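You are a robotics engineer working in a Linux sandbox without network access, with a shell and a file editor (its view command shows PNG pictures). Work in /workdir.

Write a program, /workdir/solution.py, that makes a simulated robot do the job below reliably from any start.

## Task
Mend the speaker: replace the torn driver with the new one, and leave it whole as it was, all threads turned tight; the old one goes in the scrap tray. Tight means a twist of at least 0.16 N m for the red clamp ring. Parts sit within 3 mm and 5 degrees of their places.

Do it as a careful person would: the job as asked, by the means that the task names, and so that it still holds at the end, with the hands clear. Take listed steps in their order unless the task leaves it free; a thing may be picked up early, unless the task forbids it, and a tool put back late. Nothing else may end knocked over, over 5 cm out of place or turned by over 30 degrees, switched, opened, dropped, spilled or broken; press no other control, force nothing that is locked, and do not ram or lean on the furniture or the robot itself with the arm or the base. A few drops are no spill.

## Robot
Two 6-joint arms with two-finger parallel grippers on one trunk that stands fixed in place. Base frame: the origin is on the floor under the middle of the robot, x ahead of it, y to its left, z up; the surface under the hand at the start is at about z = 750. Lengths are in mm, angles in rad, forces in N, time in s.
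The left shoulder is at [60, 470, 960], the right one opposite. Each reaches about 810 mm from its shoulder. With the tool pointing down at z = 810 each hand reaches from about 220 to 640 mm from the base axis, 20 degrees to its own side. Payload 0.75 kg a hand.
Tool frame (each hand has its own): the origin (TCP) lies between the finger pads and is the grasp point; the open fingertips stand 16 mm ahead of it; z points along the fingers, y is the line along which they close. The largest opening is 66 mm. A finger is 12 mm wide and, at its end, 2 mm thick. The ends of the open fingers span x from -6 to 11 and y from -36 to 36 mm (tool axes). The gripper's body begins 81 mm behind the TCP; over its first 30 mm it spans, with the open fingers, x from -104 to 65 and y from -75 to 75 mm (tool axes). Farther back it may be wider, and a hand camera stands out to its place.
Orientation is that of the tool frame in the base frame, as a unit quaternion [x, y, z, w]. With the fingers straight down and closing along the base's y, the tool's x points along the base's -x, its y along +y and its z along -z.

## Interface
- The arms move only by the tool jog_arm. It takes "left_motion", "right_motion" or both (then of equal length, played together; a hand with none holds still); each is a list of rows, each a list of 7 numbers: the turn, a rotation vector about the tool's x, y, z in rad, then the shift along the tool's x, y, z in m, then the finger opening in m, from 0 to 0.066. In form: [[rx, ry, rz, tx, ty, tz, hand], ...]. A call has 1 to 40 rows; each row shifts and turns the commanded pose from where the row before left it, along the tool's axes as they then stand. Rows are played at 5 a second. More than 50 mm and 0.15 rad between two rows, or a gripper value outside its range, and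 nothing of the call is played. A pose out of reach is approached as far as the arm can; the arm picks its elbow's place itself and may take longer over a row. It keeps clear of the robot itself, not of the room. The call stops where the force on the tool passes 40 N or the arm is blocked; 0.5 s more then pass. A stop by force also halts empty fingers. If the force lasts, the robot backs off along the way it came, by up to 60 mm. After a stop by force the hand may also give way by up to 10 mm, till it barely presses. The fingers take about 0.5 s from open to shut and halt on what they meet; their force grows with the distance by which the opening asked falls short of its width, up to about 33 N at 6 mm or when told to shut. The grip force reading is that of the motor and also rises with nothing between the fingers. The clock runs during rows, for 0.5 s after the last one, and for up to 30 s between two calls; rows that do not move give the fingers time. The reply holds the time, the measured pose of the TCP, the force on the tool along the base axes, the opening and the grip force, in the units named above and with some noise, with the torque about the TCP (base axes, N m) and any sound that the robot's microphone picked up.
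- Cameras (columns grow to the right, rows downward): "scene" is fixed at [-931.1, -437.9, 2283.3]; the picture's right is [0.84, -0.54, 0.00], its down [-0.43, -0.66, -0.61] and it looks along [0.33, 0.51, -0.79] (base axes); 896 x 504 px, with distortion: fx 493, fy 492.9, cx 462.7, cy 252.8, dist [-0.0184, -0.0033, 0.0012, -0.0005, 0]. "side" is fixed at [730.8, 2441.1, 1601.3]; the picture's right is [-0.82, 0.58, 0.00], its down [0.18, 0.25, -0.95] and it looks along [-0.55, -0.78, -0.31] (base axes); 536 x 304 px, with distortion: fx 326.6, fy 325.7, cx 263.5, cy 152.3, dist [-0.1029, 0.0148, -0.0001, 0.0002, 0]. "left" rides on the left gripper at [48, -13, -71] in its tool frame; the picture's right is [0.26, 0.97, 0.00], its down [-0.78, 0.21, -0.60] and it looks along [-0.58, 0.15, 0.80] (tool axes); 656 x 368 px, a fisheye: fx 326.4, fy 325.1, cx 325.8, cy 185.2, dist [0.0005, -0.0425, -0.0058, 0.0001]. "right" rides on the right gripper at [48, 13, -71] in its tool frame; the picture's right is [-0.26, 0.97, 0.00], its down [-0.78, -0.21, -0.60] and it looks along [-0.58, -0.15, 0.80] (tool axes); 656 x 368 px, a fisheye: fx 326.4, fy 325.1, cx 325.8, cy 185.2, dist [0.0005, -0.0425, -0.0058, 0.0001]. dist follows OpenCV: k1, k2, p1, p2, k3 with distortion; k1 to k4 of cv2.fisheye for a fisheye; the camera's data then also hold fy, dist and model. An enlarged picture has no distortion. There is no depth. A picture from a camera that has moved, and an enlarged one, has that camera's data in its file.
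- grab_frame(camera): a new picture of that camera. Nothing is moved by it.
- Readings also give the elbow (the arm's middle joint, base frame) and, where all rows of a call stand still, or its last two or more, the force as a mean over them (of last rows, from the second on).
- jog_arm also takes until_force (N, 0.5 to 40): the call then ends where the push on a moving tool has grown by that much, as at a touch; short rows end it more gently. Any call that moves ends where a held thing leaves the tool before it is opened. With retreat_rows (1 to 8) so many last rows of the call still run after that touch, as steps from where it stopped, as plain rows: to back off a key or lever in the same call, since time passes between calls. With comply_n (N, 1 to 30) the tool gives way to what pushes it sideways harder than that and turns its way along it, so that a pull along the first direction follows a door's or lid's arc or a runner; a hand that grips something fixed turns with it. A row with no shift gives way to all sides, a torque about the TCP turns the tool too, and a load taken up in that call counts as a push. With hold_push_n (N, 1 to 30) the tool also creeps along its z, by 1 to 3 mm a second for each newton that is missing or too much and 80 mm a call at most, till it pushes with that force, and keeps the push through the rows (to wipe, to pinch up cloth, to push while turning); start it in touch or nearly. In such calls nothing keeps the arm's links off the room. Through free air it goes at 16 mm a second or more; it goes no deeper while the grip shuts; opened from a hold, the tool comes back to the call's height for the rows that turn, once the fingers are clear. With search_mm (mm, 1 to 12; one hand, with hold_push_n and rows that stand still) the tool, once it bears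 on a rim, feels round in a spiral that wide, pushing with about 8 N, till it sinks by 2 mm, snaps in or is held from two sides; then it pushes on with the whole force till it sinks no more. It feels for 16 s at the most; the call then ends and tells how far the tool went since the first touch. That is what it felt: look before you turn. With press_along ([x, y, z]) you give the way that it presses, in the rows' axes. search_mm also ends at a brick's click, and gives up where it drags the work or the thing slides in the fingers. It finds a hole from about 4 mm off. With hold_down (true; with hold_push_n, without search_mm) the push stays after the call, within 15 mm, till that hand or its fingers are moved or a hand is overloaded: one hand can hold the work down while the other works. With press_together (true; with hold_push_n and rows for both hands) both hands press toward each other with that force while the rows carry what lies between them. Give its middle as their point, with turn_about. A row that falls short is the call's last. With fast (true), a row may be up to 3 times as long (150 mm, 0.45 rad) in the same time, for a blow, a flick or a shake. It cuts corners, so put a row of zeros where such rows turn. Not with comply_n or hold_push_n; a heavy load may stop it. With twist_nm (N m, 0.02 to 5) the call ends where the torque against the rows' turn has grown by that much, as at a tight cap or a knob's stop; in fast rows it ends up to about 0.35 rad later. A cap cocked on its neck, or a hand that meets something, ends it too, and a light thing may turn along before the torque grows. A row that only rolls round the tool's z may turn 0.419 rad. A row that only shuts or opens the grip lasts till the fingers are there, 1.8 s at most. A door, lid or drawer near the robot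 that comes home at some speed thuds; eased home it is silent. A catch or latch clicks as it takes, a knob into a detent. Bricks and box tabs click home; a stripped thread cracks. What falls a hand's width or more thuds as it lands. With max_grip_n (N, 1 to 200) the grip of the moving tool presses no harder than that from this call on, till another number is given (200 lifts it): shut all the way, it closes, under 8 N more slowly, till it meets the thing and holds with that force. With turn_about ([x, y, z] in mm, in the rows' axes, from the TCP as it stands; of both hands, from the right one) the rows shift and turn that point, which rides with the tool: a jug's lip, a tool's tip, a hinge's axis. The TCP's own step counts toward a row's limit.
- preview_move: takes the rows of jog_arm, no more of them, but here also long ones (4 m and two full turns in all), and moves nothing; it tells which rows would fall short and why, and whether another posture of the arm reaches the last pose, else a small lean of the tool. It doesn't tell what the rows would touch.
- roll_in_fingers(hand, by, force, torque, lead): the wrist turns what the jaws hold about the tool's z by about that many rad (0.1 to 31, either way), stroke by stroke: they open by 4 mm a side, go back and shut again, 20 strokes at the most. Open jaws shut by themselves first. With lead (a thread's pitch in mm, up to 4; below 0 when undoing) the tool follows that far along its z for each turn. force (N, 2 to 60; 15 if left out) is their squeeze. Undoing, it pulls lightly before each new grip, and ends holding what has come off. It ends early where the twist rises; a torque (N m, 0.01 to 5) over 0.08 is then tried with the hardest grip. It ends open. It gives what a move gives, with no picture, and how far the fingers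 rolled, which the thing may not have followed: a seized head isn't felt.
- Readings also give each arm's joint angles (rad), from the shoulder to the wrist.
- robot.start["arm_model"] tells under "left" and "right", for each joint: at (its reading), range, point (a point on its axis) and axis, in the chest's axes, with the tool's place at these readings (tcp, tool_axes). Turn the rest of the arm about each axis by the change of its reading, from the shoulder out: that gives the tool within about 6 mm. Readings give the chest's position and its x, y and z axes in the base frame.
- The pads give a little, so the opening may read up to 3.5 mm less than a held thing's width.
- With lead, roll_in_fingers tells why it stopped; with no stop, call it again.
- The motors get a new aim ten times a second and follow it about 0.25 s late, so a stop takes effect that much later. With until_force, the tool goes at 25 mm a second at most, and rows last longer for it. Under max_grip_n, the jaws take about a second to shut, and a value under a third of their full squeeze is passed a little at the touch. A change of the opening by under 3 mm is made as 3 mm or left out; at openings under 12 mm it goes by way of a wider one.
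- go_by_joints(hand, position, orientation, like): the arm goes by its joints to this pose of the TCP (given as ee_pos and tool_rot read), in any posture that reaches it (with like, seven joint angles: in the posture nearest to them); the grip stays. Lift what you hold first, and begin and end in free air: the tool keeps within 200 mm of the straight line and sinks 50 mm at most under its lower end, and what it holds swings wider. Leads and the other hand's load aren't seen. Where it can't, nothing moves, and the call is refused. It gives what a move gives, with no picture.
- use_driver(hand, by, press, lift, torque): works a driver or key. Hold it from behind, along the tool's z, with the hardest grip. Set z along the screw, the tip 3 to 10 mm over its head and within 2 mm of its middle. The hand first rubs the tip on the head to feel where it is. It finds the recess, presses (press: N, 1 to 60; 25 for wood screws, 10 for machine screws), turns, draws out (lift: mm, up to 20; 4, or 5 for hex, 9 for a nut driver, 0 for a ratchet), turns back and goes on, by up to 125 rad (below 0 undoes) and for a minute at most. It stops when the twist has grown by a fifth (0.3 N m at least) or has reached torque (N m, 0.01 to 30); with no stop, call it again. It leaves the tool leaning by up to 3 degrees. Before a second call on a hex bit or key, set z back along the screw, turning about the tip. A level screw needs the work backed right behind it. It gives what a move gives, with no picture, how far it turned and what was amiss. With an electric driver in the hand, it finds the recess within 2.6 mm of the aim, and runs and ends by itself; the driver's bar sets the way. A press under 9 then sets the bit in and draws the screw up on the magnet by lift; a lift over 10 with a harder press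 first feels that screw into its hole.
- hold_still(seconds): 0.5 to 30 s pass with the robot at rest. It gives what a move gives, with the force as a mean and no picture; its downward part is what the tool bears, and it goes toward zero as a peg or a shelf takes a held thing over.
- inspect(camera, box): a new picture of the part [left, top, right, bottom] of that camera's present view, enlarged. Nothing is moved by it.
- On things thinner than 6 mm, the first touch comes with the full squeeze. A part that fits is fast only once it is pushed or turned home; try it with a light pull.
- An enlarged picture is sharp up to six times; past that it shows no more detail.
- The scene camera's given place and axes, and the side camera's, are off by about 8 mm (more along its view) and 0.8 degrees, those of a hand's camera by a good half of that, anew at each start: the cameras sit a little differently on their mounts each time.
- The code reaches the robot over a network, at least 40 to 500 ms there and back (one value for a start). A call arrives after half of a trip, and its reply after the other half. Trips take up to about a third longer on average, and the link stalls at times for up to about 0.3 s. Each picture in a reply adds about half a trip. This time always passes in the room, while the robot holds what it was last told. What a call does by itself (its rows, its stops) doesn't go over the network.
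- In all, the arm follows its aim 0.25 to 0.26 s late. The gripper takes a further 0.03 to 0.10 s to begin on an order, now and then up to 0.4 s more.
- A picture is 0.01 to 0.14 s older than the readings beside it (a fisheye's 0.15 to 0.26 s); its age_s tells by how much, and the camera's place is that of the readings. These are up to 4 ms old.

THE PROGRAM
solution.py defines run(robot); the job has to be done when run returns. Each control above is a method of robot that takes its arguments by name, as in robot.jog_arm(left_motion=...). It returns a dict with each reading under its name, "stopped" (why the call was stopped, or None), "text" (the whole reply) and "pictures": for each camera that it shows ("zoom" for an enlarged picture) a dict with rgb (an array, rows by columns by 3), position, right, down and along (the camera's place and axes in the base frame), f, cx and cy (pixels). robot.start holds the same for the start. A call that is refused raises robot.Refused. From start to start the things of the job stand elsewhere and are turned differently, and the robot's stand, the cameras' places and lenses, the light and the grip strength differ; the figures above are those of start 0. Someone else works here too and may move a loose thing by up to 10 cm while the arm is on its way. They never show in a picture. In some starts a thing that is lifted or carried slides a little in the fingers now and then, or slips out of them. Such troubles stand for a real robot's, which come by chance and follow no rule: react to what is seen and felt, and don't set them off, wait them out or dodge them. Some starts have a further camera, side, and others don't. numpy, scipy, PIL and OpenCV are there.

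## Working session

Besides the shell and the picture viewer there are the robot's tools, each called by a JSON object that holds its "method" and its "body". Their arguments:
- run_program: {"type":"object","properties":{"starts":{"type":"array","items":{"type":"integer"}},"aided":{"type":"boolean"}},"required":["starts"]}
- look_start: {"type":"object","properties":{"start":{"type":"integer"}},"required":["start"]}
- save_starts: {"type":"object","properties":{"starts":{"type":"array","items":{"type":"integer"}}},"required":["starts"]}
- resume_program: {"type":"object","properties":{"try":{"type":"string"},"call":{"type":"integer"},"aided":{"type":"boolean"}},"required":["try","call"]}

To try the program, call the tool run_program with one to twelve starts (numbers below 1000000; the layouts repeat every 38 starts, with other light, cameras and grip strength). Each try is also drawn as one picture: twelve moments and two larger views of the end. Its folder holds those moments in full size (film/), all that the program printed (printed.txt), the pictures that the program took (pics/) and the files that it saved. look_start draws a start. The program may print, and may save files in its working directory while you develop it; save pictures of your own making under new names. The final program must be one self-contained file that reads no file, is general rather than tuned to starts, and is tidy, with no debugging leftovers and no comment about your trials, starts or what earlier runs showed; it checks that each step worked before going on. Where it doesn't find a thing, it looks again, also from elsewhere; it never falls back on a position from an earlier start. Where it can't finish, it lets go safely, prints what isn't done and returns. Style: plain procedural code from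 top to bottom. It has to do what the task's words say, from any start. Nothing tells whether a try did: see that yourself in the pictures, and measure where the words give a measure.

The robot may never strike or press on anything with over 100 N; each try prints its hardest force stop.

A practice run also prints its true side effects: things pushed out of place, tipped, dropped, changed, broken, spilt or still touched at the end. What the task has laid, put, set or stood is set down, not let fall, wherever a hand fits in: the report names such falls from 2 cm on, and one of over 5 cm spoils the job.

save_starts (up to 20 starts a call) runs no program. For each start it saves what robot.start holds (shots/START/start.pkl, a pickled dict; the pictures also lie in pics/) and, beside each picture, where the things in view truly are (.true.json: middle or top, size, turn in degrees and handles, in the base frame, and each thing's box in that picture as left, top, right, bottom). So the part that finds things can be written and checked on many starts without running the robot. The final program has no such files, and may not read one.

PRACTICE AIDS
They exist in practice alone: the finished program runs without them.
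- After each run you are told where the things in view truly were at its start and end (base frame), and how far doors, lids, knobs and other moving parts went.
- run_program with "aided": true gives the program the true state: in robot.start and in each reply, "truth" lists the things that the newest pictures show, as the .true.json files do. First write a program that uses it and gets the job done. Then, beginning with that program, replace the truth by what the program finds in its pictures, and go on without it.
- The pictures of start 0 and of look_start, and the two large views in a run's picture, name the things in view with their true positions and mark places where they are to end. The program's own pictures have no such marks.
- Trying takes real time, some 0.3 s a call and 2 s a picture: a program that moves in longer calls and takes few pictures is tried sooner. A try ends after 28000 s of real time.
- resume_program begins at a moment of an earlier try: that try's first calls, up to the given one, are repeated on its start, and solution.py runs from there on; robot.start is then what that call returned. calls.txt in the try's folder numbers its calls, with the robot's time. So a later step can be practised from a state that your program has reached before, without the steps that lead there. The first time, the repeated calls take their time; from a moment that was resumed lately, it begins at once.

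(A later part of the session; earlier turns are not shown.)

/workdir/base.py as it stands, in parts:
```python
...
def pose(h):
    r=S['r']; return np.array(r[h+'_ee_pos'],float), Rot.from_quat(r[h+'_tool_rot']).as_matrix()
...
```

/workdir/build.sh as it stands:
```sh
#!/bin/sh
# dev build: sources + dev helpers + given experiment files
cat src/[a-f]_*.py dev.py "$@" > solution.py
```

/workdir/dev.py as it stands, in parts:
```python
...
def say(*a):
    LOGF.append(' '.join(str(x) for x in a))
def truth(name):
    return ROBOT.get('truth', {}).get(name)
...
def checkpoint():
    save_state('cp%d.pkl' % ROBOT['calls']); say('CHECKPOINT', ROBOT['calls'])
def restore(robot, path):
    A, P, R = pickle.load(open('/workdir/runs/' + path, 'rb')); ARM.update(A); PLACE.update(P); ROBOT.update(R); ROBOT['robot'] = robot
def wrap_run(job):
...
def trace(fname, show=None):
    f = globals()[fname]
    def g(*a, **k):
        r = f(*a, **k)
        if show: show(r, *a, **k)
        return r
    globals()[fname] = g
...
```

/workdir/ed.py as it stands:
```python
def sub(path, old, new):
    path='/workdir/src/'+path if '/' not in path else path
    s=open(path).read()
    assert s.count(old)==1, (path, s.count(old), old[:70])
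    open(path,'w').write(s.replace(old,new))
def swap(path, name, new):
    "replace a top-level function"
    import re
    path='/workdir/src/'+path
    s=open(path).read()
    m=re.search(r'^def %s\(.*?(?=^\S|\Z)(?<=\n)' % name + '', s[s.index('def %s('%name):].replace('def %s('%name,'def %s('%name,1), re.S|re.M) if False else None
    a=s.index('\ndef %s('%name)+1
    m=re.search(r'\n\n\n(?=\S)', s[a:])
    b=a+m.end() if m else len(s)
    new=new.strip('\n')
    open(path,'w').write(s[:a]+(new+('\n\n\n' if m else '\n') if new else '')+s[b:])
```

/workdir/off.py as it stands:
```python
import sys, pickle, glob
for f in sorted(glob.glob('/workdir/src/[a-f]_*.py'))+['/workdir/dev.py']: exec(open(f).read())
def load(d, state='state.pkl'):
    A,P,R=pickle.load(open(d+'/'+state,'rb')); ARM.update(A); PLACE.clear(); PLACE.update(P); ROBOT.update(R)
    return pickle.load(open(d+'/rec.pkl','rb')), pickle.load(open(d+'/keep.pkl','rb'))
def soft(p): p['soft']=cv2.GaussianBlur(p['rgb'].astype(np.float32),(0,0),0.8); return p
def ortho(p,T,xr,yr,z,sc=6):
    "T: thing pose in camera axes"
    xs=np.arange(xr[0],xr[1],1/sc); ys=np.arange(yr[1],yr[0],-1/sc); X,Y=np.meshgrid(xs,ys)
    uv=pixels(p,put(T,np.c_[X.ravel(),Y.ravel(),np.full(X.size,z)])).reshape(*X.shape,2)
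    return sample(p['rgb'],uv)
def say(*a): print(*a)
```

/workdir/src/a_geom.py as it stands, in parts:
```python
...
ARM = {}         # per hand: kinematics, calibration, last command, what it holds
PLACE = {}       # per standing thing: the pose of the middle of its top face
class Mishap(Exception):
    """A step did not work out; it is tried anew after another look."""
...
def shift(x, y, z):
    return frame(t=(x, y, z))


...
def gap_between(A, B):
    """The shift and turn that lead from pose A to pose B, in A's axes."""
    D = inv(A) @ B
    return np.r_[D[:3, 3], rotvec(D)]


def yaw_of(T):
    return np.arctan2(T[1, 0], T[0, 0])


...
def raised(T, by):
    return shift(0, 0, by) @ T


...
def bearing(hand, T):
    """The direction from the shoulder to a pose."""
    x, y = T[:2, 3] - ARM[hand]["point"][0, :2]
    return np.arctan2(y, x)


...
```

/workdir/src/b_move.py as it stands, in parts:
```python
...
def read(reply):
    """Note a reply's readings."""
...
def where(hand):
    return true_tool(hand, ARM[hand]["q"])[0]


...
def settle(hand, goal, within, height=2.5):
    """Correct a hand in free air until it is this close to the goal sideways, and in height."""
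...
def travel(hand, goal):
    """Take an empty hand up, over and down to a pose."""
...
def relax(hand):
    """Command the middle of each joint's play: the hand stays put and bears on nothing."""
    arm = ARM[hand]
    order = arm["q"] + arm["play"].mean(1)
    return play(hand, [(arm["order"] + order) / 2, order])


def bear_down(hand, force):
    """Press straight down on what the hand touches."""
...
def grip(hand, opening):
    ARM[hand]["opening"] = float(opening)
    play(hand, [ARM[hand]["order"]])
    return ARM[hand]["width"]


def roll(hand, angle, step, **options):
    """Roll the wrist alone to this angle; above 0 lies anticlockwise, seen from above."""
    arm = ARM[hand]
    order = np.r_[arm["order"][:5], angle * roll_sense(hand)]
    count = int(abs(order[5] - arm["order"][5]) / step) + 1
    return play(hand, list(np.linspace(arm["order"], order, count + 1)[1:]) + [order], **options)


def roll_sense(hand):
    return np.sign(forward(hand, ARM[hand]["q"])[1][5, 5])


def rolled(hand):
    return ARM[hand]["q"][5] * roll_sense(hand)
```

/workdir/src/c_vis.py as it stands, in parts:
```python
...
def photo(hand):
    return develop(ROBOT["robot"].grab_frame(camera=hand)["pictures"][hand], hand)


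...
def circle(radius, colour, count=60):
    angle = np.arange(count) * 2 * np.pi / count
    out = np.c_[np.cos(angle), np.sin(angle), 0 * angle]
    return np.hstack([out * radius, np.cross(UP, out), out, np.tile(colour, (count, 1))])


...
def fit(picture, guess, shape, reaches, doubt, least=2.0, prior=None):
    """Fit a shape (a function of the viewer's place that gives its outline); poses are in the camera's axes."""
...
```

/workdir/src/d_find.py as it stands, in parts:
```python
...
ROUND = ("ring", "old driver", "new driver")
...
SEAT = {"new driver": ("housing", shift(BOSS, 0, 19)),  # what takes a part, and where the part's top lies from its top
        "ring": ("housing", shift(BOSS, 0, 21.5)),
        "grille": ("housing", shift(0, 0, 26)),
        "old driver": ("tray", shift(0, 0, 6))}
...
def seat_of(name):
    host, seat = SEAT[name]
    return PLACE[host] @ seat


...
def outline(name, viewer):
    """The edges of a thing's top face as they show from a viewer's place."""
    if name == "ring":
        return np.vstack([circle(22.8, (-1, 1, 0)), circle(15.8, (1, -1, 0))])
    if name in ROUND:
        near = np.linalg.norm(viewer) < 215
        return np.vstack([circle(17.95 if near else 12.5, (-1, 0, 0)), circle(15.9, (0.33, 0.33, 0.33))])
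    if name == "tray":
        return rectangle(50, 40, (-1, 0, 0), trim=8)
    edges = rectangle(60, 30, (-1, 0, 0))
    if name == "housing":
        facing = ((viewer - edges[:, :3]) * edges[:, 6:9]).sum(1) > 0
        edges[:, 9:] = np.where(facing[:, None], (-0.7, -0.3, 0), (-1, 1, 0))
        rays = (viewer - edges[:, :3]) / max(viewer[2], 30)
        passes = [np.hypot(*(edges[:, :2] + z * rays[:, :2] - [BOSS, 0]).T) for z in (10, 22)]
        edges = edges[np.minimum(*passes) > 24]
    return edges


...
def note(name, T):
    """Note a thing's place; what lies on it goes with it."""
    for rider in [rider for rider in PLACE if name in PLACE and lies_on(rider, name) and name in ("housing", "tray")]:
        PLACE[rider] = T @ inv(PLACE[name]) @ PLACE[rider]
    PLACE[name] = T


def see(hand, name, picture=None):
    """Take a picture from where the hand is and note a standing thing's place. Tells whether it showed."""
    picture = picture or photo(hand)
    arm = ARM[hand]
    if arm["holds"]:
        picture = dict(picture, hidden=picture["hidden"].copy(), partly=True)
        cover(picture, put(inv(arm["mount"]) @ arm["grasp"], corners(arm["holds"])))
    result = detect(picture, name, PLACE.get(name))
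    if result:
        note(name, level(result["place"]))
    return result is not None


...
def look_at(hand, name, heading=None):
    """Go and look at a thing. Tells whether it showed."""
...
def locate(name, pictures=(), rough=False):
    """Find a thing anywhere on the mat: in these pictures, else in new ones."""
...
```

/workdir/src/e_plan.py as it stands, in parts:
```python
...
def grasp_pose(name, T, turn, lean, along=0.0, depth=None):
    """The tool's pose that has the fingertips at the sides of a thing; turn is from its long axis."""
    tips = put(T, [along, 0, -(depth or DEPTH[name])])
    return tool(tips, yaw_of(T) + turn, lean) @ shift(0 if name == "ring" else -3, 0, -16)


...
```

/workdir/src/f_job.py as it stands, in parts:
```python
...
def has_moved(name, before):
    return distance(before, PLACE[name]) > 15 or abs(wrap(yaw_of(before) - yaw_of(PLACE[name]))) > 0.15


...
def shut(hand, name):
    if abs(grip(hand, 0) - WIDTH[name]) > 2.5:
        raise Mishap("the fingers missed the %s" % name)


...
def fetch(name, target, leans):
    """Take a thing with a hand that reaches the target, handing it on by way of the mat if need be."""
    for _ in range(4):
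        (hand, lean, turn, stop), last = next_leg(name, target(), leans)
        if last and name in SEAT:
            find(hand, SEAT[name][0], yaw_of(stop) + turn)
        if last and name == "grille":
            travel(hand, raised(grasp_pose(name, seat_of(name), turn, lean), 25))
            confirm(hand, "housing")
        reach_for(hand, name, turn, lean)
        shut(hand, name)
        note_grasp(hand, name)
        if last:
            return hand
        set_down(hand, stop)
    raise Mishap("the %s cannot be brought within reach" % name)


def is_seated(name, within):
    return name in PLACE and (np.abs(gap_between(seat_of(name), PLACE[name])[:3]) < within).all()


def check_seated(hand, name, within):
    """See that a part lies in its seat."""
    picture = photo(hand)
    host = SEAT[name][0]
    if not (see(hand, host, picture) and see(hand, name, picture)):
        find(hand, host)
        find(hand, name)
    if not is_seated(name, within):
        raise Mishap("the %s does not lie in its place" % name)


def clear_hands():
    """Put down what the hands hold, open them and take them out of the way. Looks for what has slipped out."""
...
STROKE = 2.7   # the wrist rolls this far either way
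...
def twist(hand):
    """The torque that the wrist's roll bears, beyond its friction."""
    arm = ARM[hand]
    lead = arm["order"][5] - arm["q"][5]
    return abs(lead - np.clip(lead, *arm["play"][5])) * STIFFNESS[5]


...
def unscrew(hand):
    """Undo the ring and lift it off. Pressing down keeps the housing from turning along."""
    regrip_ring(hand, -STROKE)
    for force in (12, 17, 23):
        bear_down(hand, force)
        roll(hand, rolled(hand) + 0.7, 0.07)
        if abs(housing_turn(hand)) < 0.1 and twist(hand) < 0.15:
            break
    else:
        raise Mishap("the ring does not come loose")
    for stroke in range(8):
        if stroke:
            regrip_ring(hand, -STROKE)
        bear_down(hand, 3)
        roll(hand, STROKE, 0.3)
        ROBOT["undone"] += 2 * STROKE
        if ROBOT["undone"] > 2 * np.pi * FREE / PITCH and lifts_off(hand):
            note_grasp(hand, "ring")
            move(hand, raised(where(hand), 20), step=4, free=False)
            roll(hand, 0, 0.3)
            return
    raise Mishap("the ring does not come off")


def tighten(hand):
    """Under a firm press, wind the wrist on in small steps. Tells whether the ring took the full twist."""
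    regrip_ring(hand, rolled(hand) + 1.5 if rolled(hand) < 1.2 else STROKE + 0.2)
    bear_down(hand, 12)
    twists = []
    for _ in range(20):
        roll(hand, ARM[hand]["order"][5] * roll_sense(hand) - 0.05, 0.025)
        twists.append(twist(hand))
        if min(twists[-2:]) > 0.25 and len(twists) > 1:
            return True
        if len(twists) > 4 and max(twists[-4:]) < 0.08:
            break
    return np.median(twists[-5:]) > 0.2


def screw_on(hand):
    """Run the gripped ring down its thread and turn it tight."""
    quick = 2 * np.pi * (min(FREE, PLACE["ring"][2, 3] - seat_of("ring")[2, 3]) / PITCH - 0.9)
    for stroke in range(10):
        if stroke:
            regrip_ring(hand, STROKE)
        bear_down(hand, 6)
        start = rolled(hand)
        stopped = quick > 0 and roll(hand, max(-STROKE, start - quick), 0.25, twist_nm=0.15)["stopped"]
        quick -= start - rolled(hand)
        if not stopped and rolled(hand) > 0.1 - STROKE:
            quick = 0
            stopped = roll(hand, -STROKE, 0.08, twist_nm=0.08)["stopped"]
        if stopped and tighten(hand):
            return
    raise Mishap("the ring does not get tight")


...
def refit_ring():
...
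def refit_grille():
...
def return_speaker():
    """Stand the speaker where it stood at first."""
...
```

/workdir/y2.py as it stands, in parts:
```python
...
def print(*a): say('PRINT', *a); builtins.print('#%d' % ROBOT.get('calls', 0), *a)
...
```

```bash
cd /workdir && cat runs/023_start22/log.txt | cut -c1-175 | grep -vE "moved (l|r)|grip " | head -120
```

```text
#233 t0 > refit_ring
#233 t0 >> next_leg ring [352.8 -53.6 809.3 y-85] (0.00)
#233 << next_leg = ((right,0.00,-1.55,[352.8 -53.6 809.3 y144]),True)
#233 t0 >> find right housing 0.96
      detect housing pic 0 1.00 0.96 [355.2 -76.2 788.4 y-85] moved [0.68 0.21 0.63]
      see housing True true [352.0, -74.0, 777.0] top [757.0, 797.0] yaw -85.0 tilt 0 | err [ 3.17 -2.17] 0.3
#236 t456 >> reach_for right ring -1.55 0.00
#236 t456 >>> find right ring 0.57
      detect ring pic 1 0.93 1.00 [529.0 -167.4 775.1 y122] moved [-0.32 -2.77  0.84]
      see ring True true [525.0, -166.0, 766.0] top [757.0, 776.0] yaw -97.0 tilt 0 | err [ 4.01 -1.44] 38.6
      detect ring pic 2 0.87 1.00 [528.3 -167.3 774.9 y122] moved [ 0.53  0.52 -0.27]
      see ring True true [525.0, -166.0, 766.0] top [757.0, 776.0] yaw -97.0 tilt 0 | err [ 3.29 -1.26] 38.6
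#242       settled r [ 527.7 -166.8  801. ] err [-0.62  0.43  1.08] [-0.04  0.24  0.01] lead [ -3   2  22 -14 -15   5] F [3.4, 3.3, 3.1] T [-0.13, 0.26, 0.06] w 60.5 0.1
#249       settled r [ 527.5 -167.1  781.6] err [-0.8   0.15  1.7 ] [ 0.16  1.52 -0.1 ] lead [ -4 -15  10 -12  -3   0] F [-6.7, -3.4, -0.9] T [0.07, -0.29, -0.04] w 60.5 0.0
      see_held True [-1.09  0.57  7.12] tilt 0.4 [528.1 -166.3 774.5 y122] {'name': 'red clamp ring', 'centre': [524.0, -166.0, 766.0], 'size': [46.0, 46.0, 18.0], 'yaw': -97.
#251 t476 >> fit_in right 15.50 4.80
#251 t476 >>> carry right [353.1 -54.3 809.9 y143]
      see_held True [-1.1   0.61  7.24] tilt 0.1 [351.9 -56.5 830.3 y143] {'name': 'red clamp ring', 'centre': [349.0, -55.0, 821.0], 'size': [46.0, 46.0, 18.0], 'yaw': -76.0,
      detect housing pic 4 0.57 0.51 [353.8 -75.0 788.4 y-84] moved [-1.28 -1.26  0.01]
      see housing True true [352.0, -74.0, 777.0] top [757.0, 797.0] yaw -85.0 tilt 0 | err [ 1.8  -1.01] 1.0
#254 t484 >>> thread_through right [351.6 -54.3 832.7 y-125] 16.70
#259       through r [354.4 -54.2 820.7] err [  2.83   0.15 -11.97] [-1.08 -0.67  0.2 ] lead [ 2  9 11  3 -7  3] F [-8.2, -13.9, 6.0] T [0.31, -0.14, 0.02] w 44.0 30.3
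#259 t495 >> screw_on right
#260       bear 6 r [354.7 -54.2 820.4]  lead [ -2  17  13 -10  -1  -1] F [1.2, 3.6, 9.9] T [0.0, 0.27, 0.0] w 44.0 30.9
#261       roll -2.70 q -2.688 tw 0.11 r [355.1 -52.7 819.3]  lead [-5 13 16 -6  4 12] F [-2.0, 1.4, 5.6] T [0.02, -0.04, 0.12] w 43.9 30.0
#261 t500 >>> regrip_ring right 2.70
#264       roll 2.70 q 2.697 tw 0.00 r [357.2 -52.4 820.9]  lead [ -1 -14  10   0   0  -3] F [2.3, 4.0, 0.2] T [-0.17, 0.24, -0.05] w 54.9 0.1
      detect ring pic 5 0.72 1.00 [356.2 -55.9 813.1 y144] moved [-3.1   1.11 -0.32]
      see ring True true [352.0, -55.0, 803.0] top [794.0, 813.0] yaw 127.0 tilt 0 | err [ 4.23 -0.86] 16.5
#270       settled r [356.9 -55.5 817.7] err [ 0.64  0.31 -0.37] [-0.46 -0.56  0.11] lead [  2 -14   6   1   9   5] F [1.0, 2.0, -1.8] T [0.24, -0.14, -0.02] w 54.9 0.1
#272       bear 6 r [356.  -56.5 817.4]  lead [-1 17 15 -6 -2 -4] F [-0.7, -1.4, 10.1] T [-0.02, 0.31, -0.04] w 44.1 30.7
#273       roll -2.70 q -2.690 tw 0.04 r [355.1 -56.3 814.9]  lead [-3 13 14 -6  1 10] F [1.0, 2.4, 9.7] T [-0.18, 0.43, 0.06] w 43.6 29.5
#273 t523 >>> regrip_ring right 2.70
#276       roll 2.70 q 2.691 tw 0.04 r [356.5 -57.1 816.5]  lead [  1 -14  11   0  -4  -9] F [-5.7, -7.6, -2.3] T [0.27, -0.12, -0.1] w 54.6 0.1
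      detect ring pic 6 0.74 0.97 [355.9 -57.4 812.1 y144] moved [-0.65  1.48 -1.02]
      see ring True true [351.0, -57.0, 802.0] top [793.0, 811.0] yaw -178.0 tilt 0 | err [ 4.87 -0.44] -38.5
#277       settled r [356.5 -57.1 816.5] err [ 0.63  0.36 -0.6 ] [-1.3  -0.58 -0.  ] lead [  1 -14  11   0  -4  -9] F [-5.7, -7.6, -2.3] T [0.27, -0.12, -0.1] w 54.6 0.1
#279       bear 6 r [356.6 -56.4 816.5]  lead [-2 18 16 -5  1 -1] F [-7.1, -8.9, 8.3] T [0.36, -0.17, -0.14] w 44.8 30.6
#280       roll 1.74 q 1.749 tw 0.06 r [356.9 -58.2 816. ]  lead [-1 17 14  0 -2  5] F [0.0, 1.5, 10.8] T [0.09, -0.03, 0.05] w 44.5 30.6
#282       roll -2.70 q -2.695 tw 0.06 r [355.6 -56.4 813.3]  lead [-3 11 16 -6  3  5] F [-3.8, -2.6, 5.8] T [0.26, -0.14, 0.1] w 44.0 28.3
#282 t548 >>> regrip_ring right 2.70
#285       roll 2.70 q 2.690 tw 0.01 r [357.4 -57.1 814.5]  lead [  1 -14   9   0   0 -10] F [-4.7, -6.5, -1.0] T [0.28, -0.12, -0.14] w 55.0 0.1
      detect ring pic 7 0.77 1.00 [356.4 -59.4 810.8 y144] moved [-1.55  1.26 -1.26]
      see ring True true [352.0, -59.0, 801.0] top [792.0, 810.0] yaw -123.0 tilt 0 | err [ 4.37 -0.37] 86.5
#287       settled r [355.5 -59.3 815.1] err [-0.88  0.05 -0.76] [-0.16 -0.06  0.21] lead [ -6 -34  13   6  -1 -10] F [10.5, 12.4, -2.7] T [-0.26, 0.1, -0.01] w 55.0 0.0
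#289       bear 6 r [355.7 -59.2 815. ]  lead [-3 17 16 -7  1 -7] F [-7.1, -8.2, 8.1] T [0.33, -0.22, -0.06] w 45.1 31.0
   #291 jog_arm stopped in row 28 (right hand): the torque grew by the amount asked; the commanded pose is now the measured one ['stopped in row 28 (right hand): the torque gr
#291       roll -2.70 q -2.594 tw 0.01 r [356.  -59.7 813.4]  lead [0 0 0 0 0 0] F [3.6, 4.6, 2.2] T [-0.22, 0.23, -0.24] w 44.9 31.1
#291 t583 >>> tighten right
#291 t583 >>>> regrip_ring right -1.09
#294       roll -1.09 q -1.084 tw 0.12 r [356.3 -61.8 813.4]  lead [ -1 -14   5   2  -3  10] F [3.8, 4.9, -3.0] T [-0.1, 0.01, -0.01] w 54.9 0.0
      detect ring pic 8 0.83 1.00 [355.8 -59.9 809.4 y144] moved [ 0.21  0.76 -1.42]
      see ring True true [352.0, -60.0, 800.0] top [790.0, 809.0] yaw -65.0 tilt 0 | err [3.75 0.15] 28.5
#298       settled r [356.5 -60.  813.9] err [ 0.73 -0.16 -0.55] [-0.46 -0.81  0.16] lead [ -1 -15   7  -1  -8  20] F [3.0, 4.5, -1.6] T [-0.19, 0.29, -0.02] w 54.9 0.0
#300       bear 12 r [356.9 -59.8 813.8]  lead [-3 36 17 -9  4 12] F [2.8, 7.1, 17.7] T [0.08, -0.03, -0.11] w 45.0 30.5
#301       roll -1.16 q -1.126 tw 0.15 r [357.  -59.9 813. ]  lead [-6 35 15 -1  8 32] F [4.0, 8.2, 13.2] T [-0.07, 0.0, 0.16] w 44.8 29.9
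   TRUE  [353.0, -59.0, 800.0] -66.0 [355.0, -81.0, 777.0] -84.0 rel 18.0 wrist -64.5
#303       roll -1.21 q -1.185 tw 0.05 r [356.6 -60.  811.9]  lead [-6 32 17 -1  6 23] F [3.0, 6.9, 13.3] T [-0.02, 0.12, 0.04] w 44.2 28.6
   TRUE  [353.0, -60.0, 800.0] -66.0 [355.0, -82.0, 777.0] -85.0 rel 19.0 wrist -67.9
#305       roll -1.26 q -1.230 tw 0.10 r [356.1 -60.  811.4]  lead [-7 32 15 -1  8 28] F [1.2, 5.5, 11.6] T [0.16, -0.1, 0.11] w 43.8 27.1
   TRUE  [353.0, -60.0, 800.0] -66.0 [355.0, -82.0, 777.0] -85.0 rel 19.0 wrist -70.5
#307       roll -1.31 q -1.269 tw 0.23 r [356.1 -60.4 811.3]  lead [-7 33 13 -1  8 39] F [0.4, 2.4, 11.2] T [0.33, -0.13, 0.27] w 43.7 26.9
   TRUE  [353.0, -60.0, 800.0] -67.0 [355.0, -82.0, 777.0] -85.0 rel 18.0 wrist -72.7
#309       roll -1.36 q -1.318 tw 0.24 r [356.1 -60.5 811.1]  lead [-7 32 13  1  8 40] F [1.8, 4.4, 11.2] T [0.28, -0.11, 0.32] w 43.6 26.5
   TRUE  [353.0, -60.0, 800.0] -69.0 [355.0, -82.0, 777.0] -85.0 rel 16.0 wrist -75.5
#311       roll -1.41 q -1.365 tw 0.27 r [356.1 -60.7 811.1]  lead [-7 32 13  1  8 43] F [-4.7, -0.9, 10.5] T [0.44, -0.25, 0.34] w 43.6 26.6
   TRUE  [353.0, -60.0, 800.0] -71.0 [355.0, -82.0, 777.0] -85.0 rel 14.0 wrist -78.2
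#313       roll -1.46 q -1.429 tw 0.12 r [356.1 -60.9 811. ]  lead [-7 32 13  1  6 29] F [1.1, 4.4, 11.7] T [0.38, -0.21, 0.09] w 43.6 26.3
   TRUE  [353.0, -61.0, 799.0] -74.0 [355.0, -83.0, 777.0] -85.0 rel 11.0 wrist -81.9
#315       roll -1.51 q -1.470 tw 0.21 r [356.2 -61.  810.8]  lead [-7 32 13  1  6 38] F [-0.4, 1.8, 10.4] T [0.42, -0.19, 0.34] w 43.6 26.7
   TRUE  [353.0, -61.0, 799.0] -77.0 [355.0, -83.0, 777.0] -85.0 rel 8.0 wrist -84.2
#317       roll -1.56 q -1.497 tw 0.47 r [356.1 -61.2 810.6]  lead [-7 31 13  1  6 61] F [0.0, 3.4, 11.9] T [0.17, -0.29, 0.54] w 43.5 26.3
   TRUE  [353.0, -61.0, 799.0] -77.0 [355.0, -83.0, 777.0] -85.0 rel 8.0 wrist -85.8
#319       roll -1.61 q -1.548 tw 0.46 r [355.8 -61.7 810.2]  lead [-6 30 13  1  3 60] F [-4.8, -3.0, 10.5] T [0.53, -0.29, 0.53] w 43.6 26.4
   TRUE  [353.0, -62.0, 799.0] -78.0 [354.0, -84.0, 777.0] -86.0 rel 8.0 wrist -88.7
#320 <<< tighten = True
#323 t613 >> check_seated right ring (2,2,1.50)
      detect housing pic 19 0.78 0.69 [356.3 -84.0 790.2 y-86] moved [9.24 1.59 1.8 ]
      see housing True true [354.0, -84.0, 777.0] top [757.0, 797.0] yaw -86.0 tilt 0 | err [ 2.35 -0.04] -0.1
      detect ring pic 19 0.80 1.00 [356.0 -61.9 809.6 y141] moved [ 6.61 -3.71 -1.6 ]
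      see ring True true [353.0, -62.0, 800.0] top [790.0, 809.0] yaw -78.0 tilt 0 | err [3.01 0.06] 39.4
Traceback (most recent call last):
  File "solution.py", line 1625, in run
    job(spy(robot))
    ~~~^^^^^^^^^^^^
  File "solution.py", line 1687, in job
    refit_ring()
    ~~~~~~~~~~^^
  File "solution.py", line 1655, in g
    try: r = f(*a, **k)
             ~^^^^^^^^^
  File "solution.py", line 1517, in refit_ring
    check_seated(hand, "ring", (2, 2, 1.5))
    ~~~~~~~~~~~~^^^^^^^^^^^^^^^^^^^^^^^^^^^
  File "solution.py", line 1655, in g
    try: r = f(*a, **k)
             ~^^^^^^^^^
  File "solution.py", line 1271, in check_seated
    raise Mishap("the %s does not lie in its place" % name)
<run_path>.Mishap: the ring does not lie in its place
```

```bash
cd /workdir && python3 view.py runs/023_start22 2 1.1 4 19; awk '/> unscrew/{f=1} /> scrap_old/{f=0} f' runs/022_start22/log.txt | cut -c1-150 | grep -E "roll -?[0-9]|bear|housing_turn =" | head -12;  awk '/> unscrew/{f=1} /> scrap_old/{f=0} f' runs/022_start33/log.txt | cut -c1-150 | grep -E "roll -?[0-9]|bear|housing_turn =" | head -8
```

```text
#107       roll -2.70 q -2.691 tw 0.03 r [348.  -55.5 815.8]  lead [  0 -10  14  -3  -8   9] F [2.1, 3.1, 0.3] T [-0.09, -0.01, 0.08] w 60.0 0.1
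#114       bear 12 r [347.9 -55.5 814.8]  lead [  0  34  27 -10 -10  -1] F [-7.2, -8.0, 16.0] T [0.34, -0.16, -0.09] w 43.9 31.1
#115       roll -2.00 q -2.011 tw 0.02 r [347.2 -55.3 814.8]  lead [ -3  34  27  -6 -12 -11] F [-1.9, -1.2, 20.3] T [0.08, -0.04, -0.07] w 43.9 31.0
#116 <<< housing_turn = -0.00
#117       bear 3 r [347.3 -55.2 814.9]  lead [  1  11  17  -4 -12   2] F [-2.6, -5.4, 8.6] T [-0.01, 0.07, 0.04] w 43.9 31.2
#118       roll 2.70 q 2.686 tw 0.05 r [349.4 -55.4 814.9]  lead [  3  12  16   1  -5 -14] F [-0.2, -2.2, 5.4] T [-0.03, 0.08, -0.1] w 43.8 31.4
#121       roll -2.70 q -2.691 tw 0.00 r [349.9 -54.6 816.2]  lead [  1 -10  13  -1 -10   9] F [-4.9, -5.8, -0.7] T [0.14, -0.16, 0.05] w 54.8 0.1
#125       bear 3 r [348.7 -53.5 816.6]  lead [ 1 13 12 -4 -7  1] F [-0.3, -0.9, 9.3] T [-0.22, 0.26, 0.0] w 44.3 30.6
#126       roll 2.70 q 2.693 tw -0.03 r [350.7 -53.  816.6]  lead [ 3 11 16 -1 -4 -7] F [2.8, 4.1, 9.0] T [0.04, 0.05, -0.02] w 43.9 29.3
#129       roll -2.70 q -2.697 tw -0.03 r [351.2 -52.3 817.4]  lead [  0 -10  11   1  -6   3] F [-3.8, -5.8, -0.3] T [0.02, 0.06, 0.02] w 54.9 0.0
#133       bear 3 r [349.7 -52.4 817.5]  lead [ 0 13 12 -2 -4  0] F [2.3, 1.4, 10.0] T [-0.28, 0.29, 0.06] w 44.8 30.6
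#134       roll 2.70 q 2.688 tw 0.04 r [352.9 -52.4 817.3]  lead [  5  10  18   0  -3 -12] F [-1.3, -3.5, 5.6] T [0.33, -0.01, -0.09] w 44.0 28.2
#101       roll -2.70 q -2.700 tw -0.01 r [ 357.4 -119.9  815.6]  lead [  1 -12   3  11 -10   0] F [-5.4, -7.4, -1.4] T [0.26, -0.15, 0.04] w 60.1 0.0
#107       bear 12 r [ 358.5 -117.8  814.6]  lead [ 1 31 14 14 -5 -6] F [-1.8, -2.0, 18.9] T [-0.16, 0.08, -0.05] w 43.6 33.1
#108       roll -2.00 q -2.014 tw 0.04 r [ 357.9 -117.5  814.4]  lead [  0  30  15  12  -8 -10] F [0.3, 2.0, 19.1] T [-0.07, 0.01, -0.09] w 43.6 32.7
#109 <<< housing_turn = -0.00
#110       bear 3 r [ 358.  -117.5  814.6]  lead [ 0 10  4 11 -8 -7] F [-8.2, -9.2, 5.2] T [0.44, -0.37, -0.03] w 43.6 33.3
#111       roll 2.70 q 2.688 tw 0.05 r [ 359.9 -118.   815. ]  lead [  3  10   6  13  -7 -12] F [-3.7, -6.3, 4.5] T [0.22, -0.1, -0.1] w 43.6 32.2
#114       roll -2.70 q -2.704 tw -0.03 r [ 361.4 -117.2  816.2]  lead [  1 -14   4  12  -8  -4] F [-3.6, -3.8, -0.9] T [0.06, -0.01, 0.02] w 55.4 0.0
#117       bear 3 r [ 361.6 -116.3  816. ]  lead [ 0  9  4 11 -4 -6] F [-7.2, -8.0, 4.6] T [0.25, -0.36, 0.01] w 44.6 32.9
```

View /tmp/m.png

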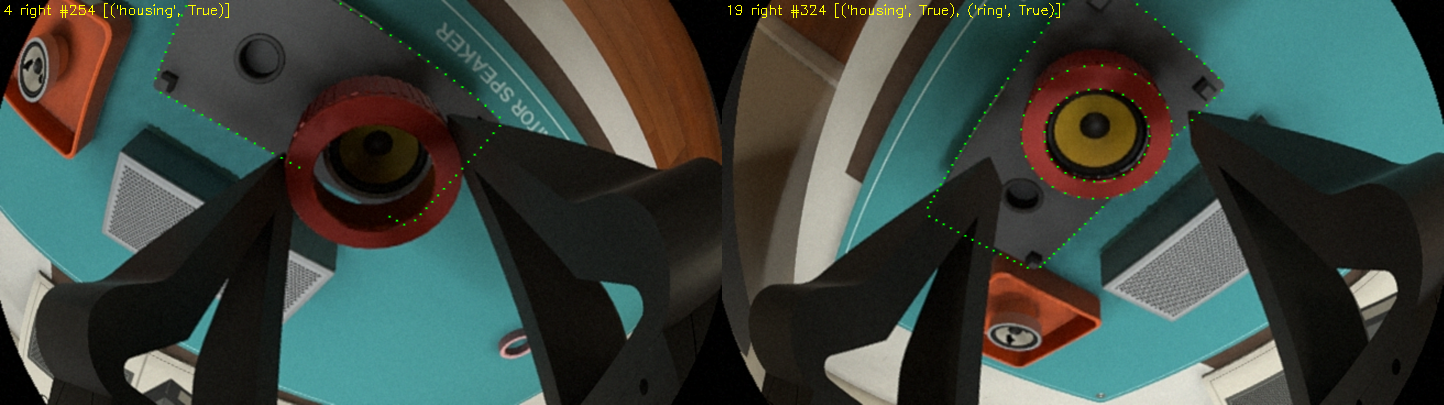

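```bash
cd /workdir && cat > /tmp/port.py <<'E'
exec(open('/workdir/off.py').read())
ims=[]
for run in ('022_start22','022_start33'):
    rec,K=load('runs/'+run)
    for i,p in enumerate(K):
        for n,r in p.get('dets',[]):
            if r is not None and n=='housing':
                soft(p); pose=r[0]
                m=fit(p,pose,lambda v:outline('housing',v),(1,),[10,10,4,.008,.008,.1],1.5)
                if m['match']<0.95 or m['shown']<0.9: continue
                out=[]
                for rad in (8.5,9,9.5):
                    f=fit(p,pose@shift(26,0,0),lambda v:circle(rad,(.33,.33,.33),40),(2,1,0.7),[3,3,1e-3,1e-4,1e-4,1e-4],1.5)
                    out+=[rad,gap_between(pose,f['pose'])[:2],round(f['match'],2)]
                print(run,i,*out)
                if len(ims)<4 and i%2: ims.append(ortho(p,pose,(-70,70),(-40,40),0,5))
cv2.imwrite('/tmp/m.png',np.vstack([np.hstack(ims[:2]),np.hstack(ims[2:4])])[:,:,::-1])
E
timeout 300 python3 /tmp/port.py
```

```text
022_start22 24 8.5 [26.39 -1.16] 0.7 9 [26.11 -0.51] 0.48 9.5 [25.93  0.09] 0.5
022_start22 46 8.5 [26.02 -1.13] 0.68 9 [26.13 -0.49] 0.5 9.5 [25.99  0.13] 0.48
022_start22 52 8.5 [26.63 -1.05] 0.75 9 [26.17 -0.39] 0.48 9.5 [25.87  0.15] 0.5
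022_start33 76 8.5 [26.04 -1.22] 0.75 9 [26.09 -0.35] 0.5 9.5 [25.85  0.23] 0.5
022_start33 94 8.5 [26.32 -1.12] 0.72 9 [26.07 -0.46] 0.52 9.5 [25.93  0.15] 0.52Traceback (most recent call last):
  File "/tmp/port.py", line 17, in <module>
    cv2.imwrite('/tmp/m.png',np.vstack([np.hstack(ims[:2]),np.hstack(ims[2:4])])[:,:,::-1])
                                        ~~~~~~~~~^^^^^^^^^
    return _nx.concatenate(arrs, 1, dtype=dtype, casting=casting)
           ~~~~~~~~~~~~~~~^^^^^^^^^^^^^^^^^^^^^^^^^^^^^^^^^^^^^^^
ValueError: need at least one array to concatenate
```

View /tmp/m.png

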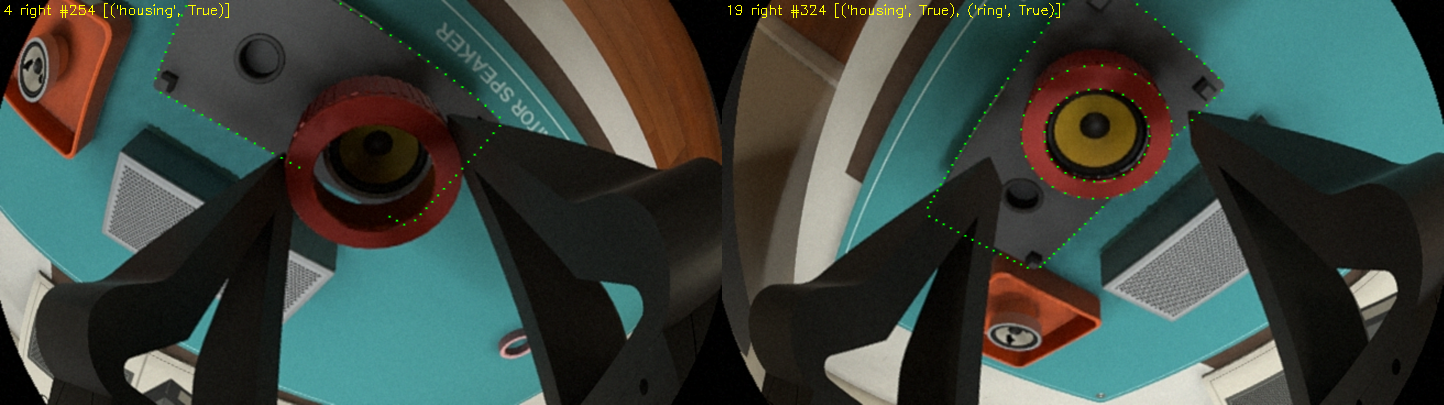

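```bash
cd /workdir && python3 - <<'E'
from ed import *
swap('f_job.py','regrip_ring','''
def regrip_ring(hand, angle, way):
    """Open the fingers round the ring on the boss, roll to this angle and grip it anew, ready to turn it that way."""
    arm = ARM[hand]
    relax(hand)
    if arm["opening"] == 0:
        grip(hand, 55)
    leads = []
    for goal in (angle - 0.1 * way, angle):
        roll(hand, goal, 0.35)
        leads.append(arm["order"][5] - arm["q"][5])
    arm["play"][5] = sorted(leads)
    confirm(hand, "ring")
    T = where(hand)
    settle(hand, grasp_pose("ring", PLACE["ring"], np.arctan2(-T[0, 1], T[1, 1]) - yaw_of(PLACE["ring"]), 0), 1.0)
    shut(hand, "ring")
''')
swap('f_job.py','tighten','''
def tighten(hand):
    """Under a firm press, wind the wrist on in small steps. Tells whether the ring took the full twist."""
    regrip_ring(hand, min(STROKE, rolled(hand) + 1.5), -1)
    bear_down(hand, 12)
    twists = [twist(hand)]
    while twists[-1] < 0.25 and len(twists) < 30 and (len(twists) < 9 or max(twists[-6:]) > 0.08):
        roll(hand, ARM[hand]["order"][5] * roll_sense(hand) - max(0.015, 0.14 * (0.3 - twists[-1])), 0.025)
        twists.append(twist(hand))
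    return twists[-1] >= 0.25 or np.median(twists[-8:]) > 0.2
''')
s=open('src/f_job.py').read()
s=s.replace('regrip_ring(hand, -STROKE)','regrip_ring(hand, -STROKE, 1)').replace('regrip_ring(hand, STROKE)','regrip_ring(hand, STROKE, -1)')
open('src/f_job.py','w').write(s)
swap('f_job.py','check_seated','''
def check_seated(hand, name, within):
    """See that a part lies in its seat."""
    host = SEAT[name][0]
    for turn in (0, 0.6):
        if not look_at(hand, host, bearing(hand, PLACE[host]) + turn):
            locate(host)
        if see(hand, name) and is_seated(name, within):
            return
    locate(name)
    raise Mishap("the %s does not lie in its place" % name)
''')
sub('f_job.py','''        if name in ROUND:
            confirm(hand, "housing", picture)
''','''        if name in ROUND:
            confirm(hand, "housing", picture, 0.85)
''')
swap('f_job.py','confirm','''
def confirm(hand, name, picture=None, sure=0.0):
    """Measure a thing anew from where the hand is; a match below sure only tells that it is still there."""
    before = PLACE[name]
    match = see(hand, name, picture)
    if not match or has_moved(name, before):
        raise Mishap("the %s is not where it was" % name)
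    if match < sure:
        note(name, before)
''')
sub('d_find.py','''note a standing thing's place. Tells whether it showed."""''','''note a standing thing's place. Tells how well it showed."""''')
sub('d_find.py','''    return result is not None
''','''    return result["match"] if result else 0.0
''')
sub('f_job.py','''        if last and name == "grille":
            travel(hand, raised(grasp_pose(name, seat_of(name), turn, lean), 25))
            confirm(hand, "housing")
''','''        if last and name == "grille":
            travel(hand, raised(grasp_pose(name, seat_of(name), turn, lean), 25))
            confirm(hand, "housing", None, 0.85)
''')
E
cat > y5.py <<'E'
def job(robot):
    restore(robot, '022_start22/cp233.pkl')
    _t = twist
    def pic(tag, h):
        photo(h); a, b = truth('red clamp ring'), truth('black speaker housing')
        say('   TRUE', tag, a['centre'], a['yaw'], b['centre'], b['yaw'], 'rel', a['yaw'] - b['yaw'], 'wrist %.1f' % np.degrees(rolled(h)))
    trace('roll', lambda r, h, a, s, **k: pic('', h) if s < 0.03 else None)
    refit_ring()
    checkpoint()
    refit_grille()
    checkpoint()
    return_speaker(); clear_hands()
run = wrap_run(job)
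E
./build.sh y2.py y5.py
```

```text
(no output)
```

{"method": "resume_program", "body": {"try": "022_start22", "call": 233, "aided": true}}

```text
start 22: the program ran to its end; ended at 772 s after 200 calls; force stops 0; side effects: none; picture: runs/024_start22/film.png
truly, at the start (base frame, mm): black speaker housing middle [413.0, 30.0, 777.0], turned -80.0 degrees; new driver middle [328.0, 63.0, 769.0], turned -101.0 degrees; grey speaker grille middle [413.0, 30.0, 800.0], turned -80.0 degrees; scrap top [418.0, -215.0, 761.0], turned -90.0 degrees; scrap tray middle [418.0, -215.0, 768.0], turned -90.0 degrees; teal kit board middle [448.0, -5.0, 758.0], turned -90.0 degrees
truly, at the end (base frame, mm): black speaker housing middle [413.0, 28.0, 777.0], turned -80.0 degrees; grey speaker grille middle [413.0, 28.0, 800.0], turned -80.0 degrees; torn driver middle [419.0, -212.0, 773.0], turned -104.0 degrees; scrap top [418.0, -215.0, 761.0], turned -90.0 degrees; scrap tray middle [418.0, -215.0, 768.0], turned -90.0 degrees; teal kit board middle [448.0, -5.0, 758.0], turned -90.0 degrees; yellow cloth middle [704.0, 422.0, 772.0], its own corners [[594.0, 391.0, 751.0], [717.0, 386.0, 751.0], [748.0, 503.0, 751.0], [675.0, 368.0, 772.0]], 18% lying open
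```

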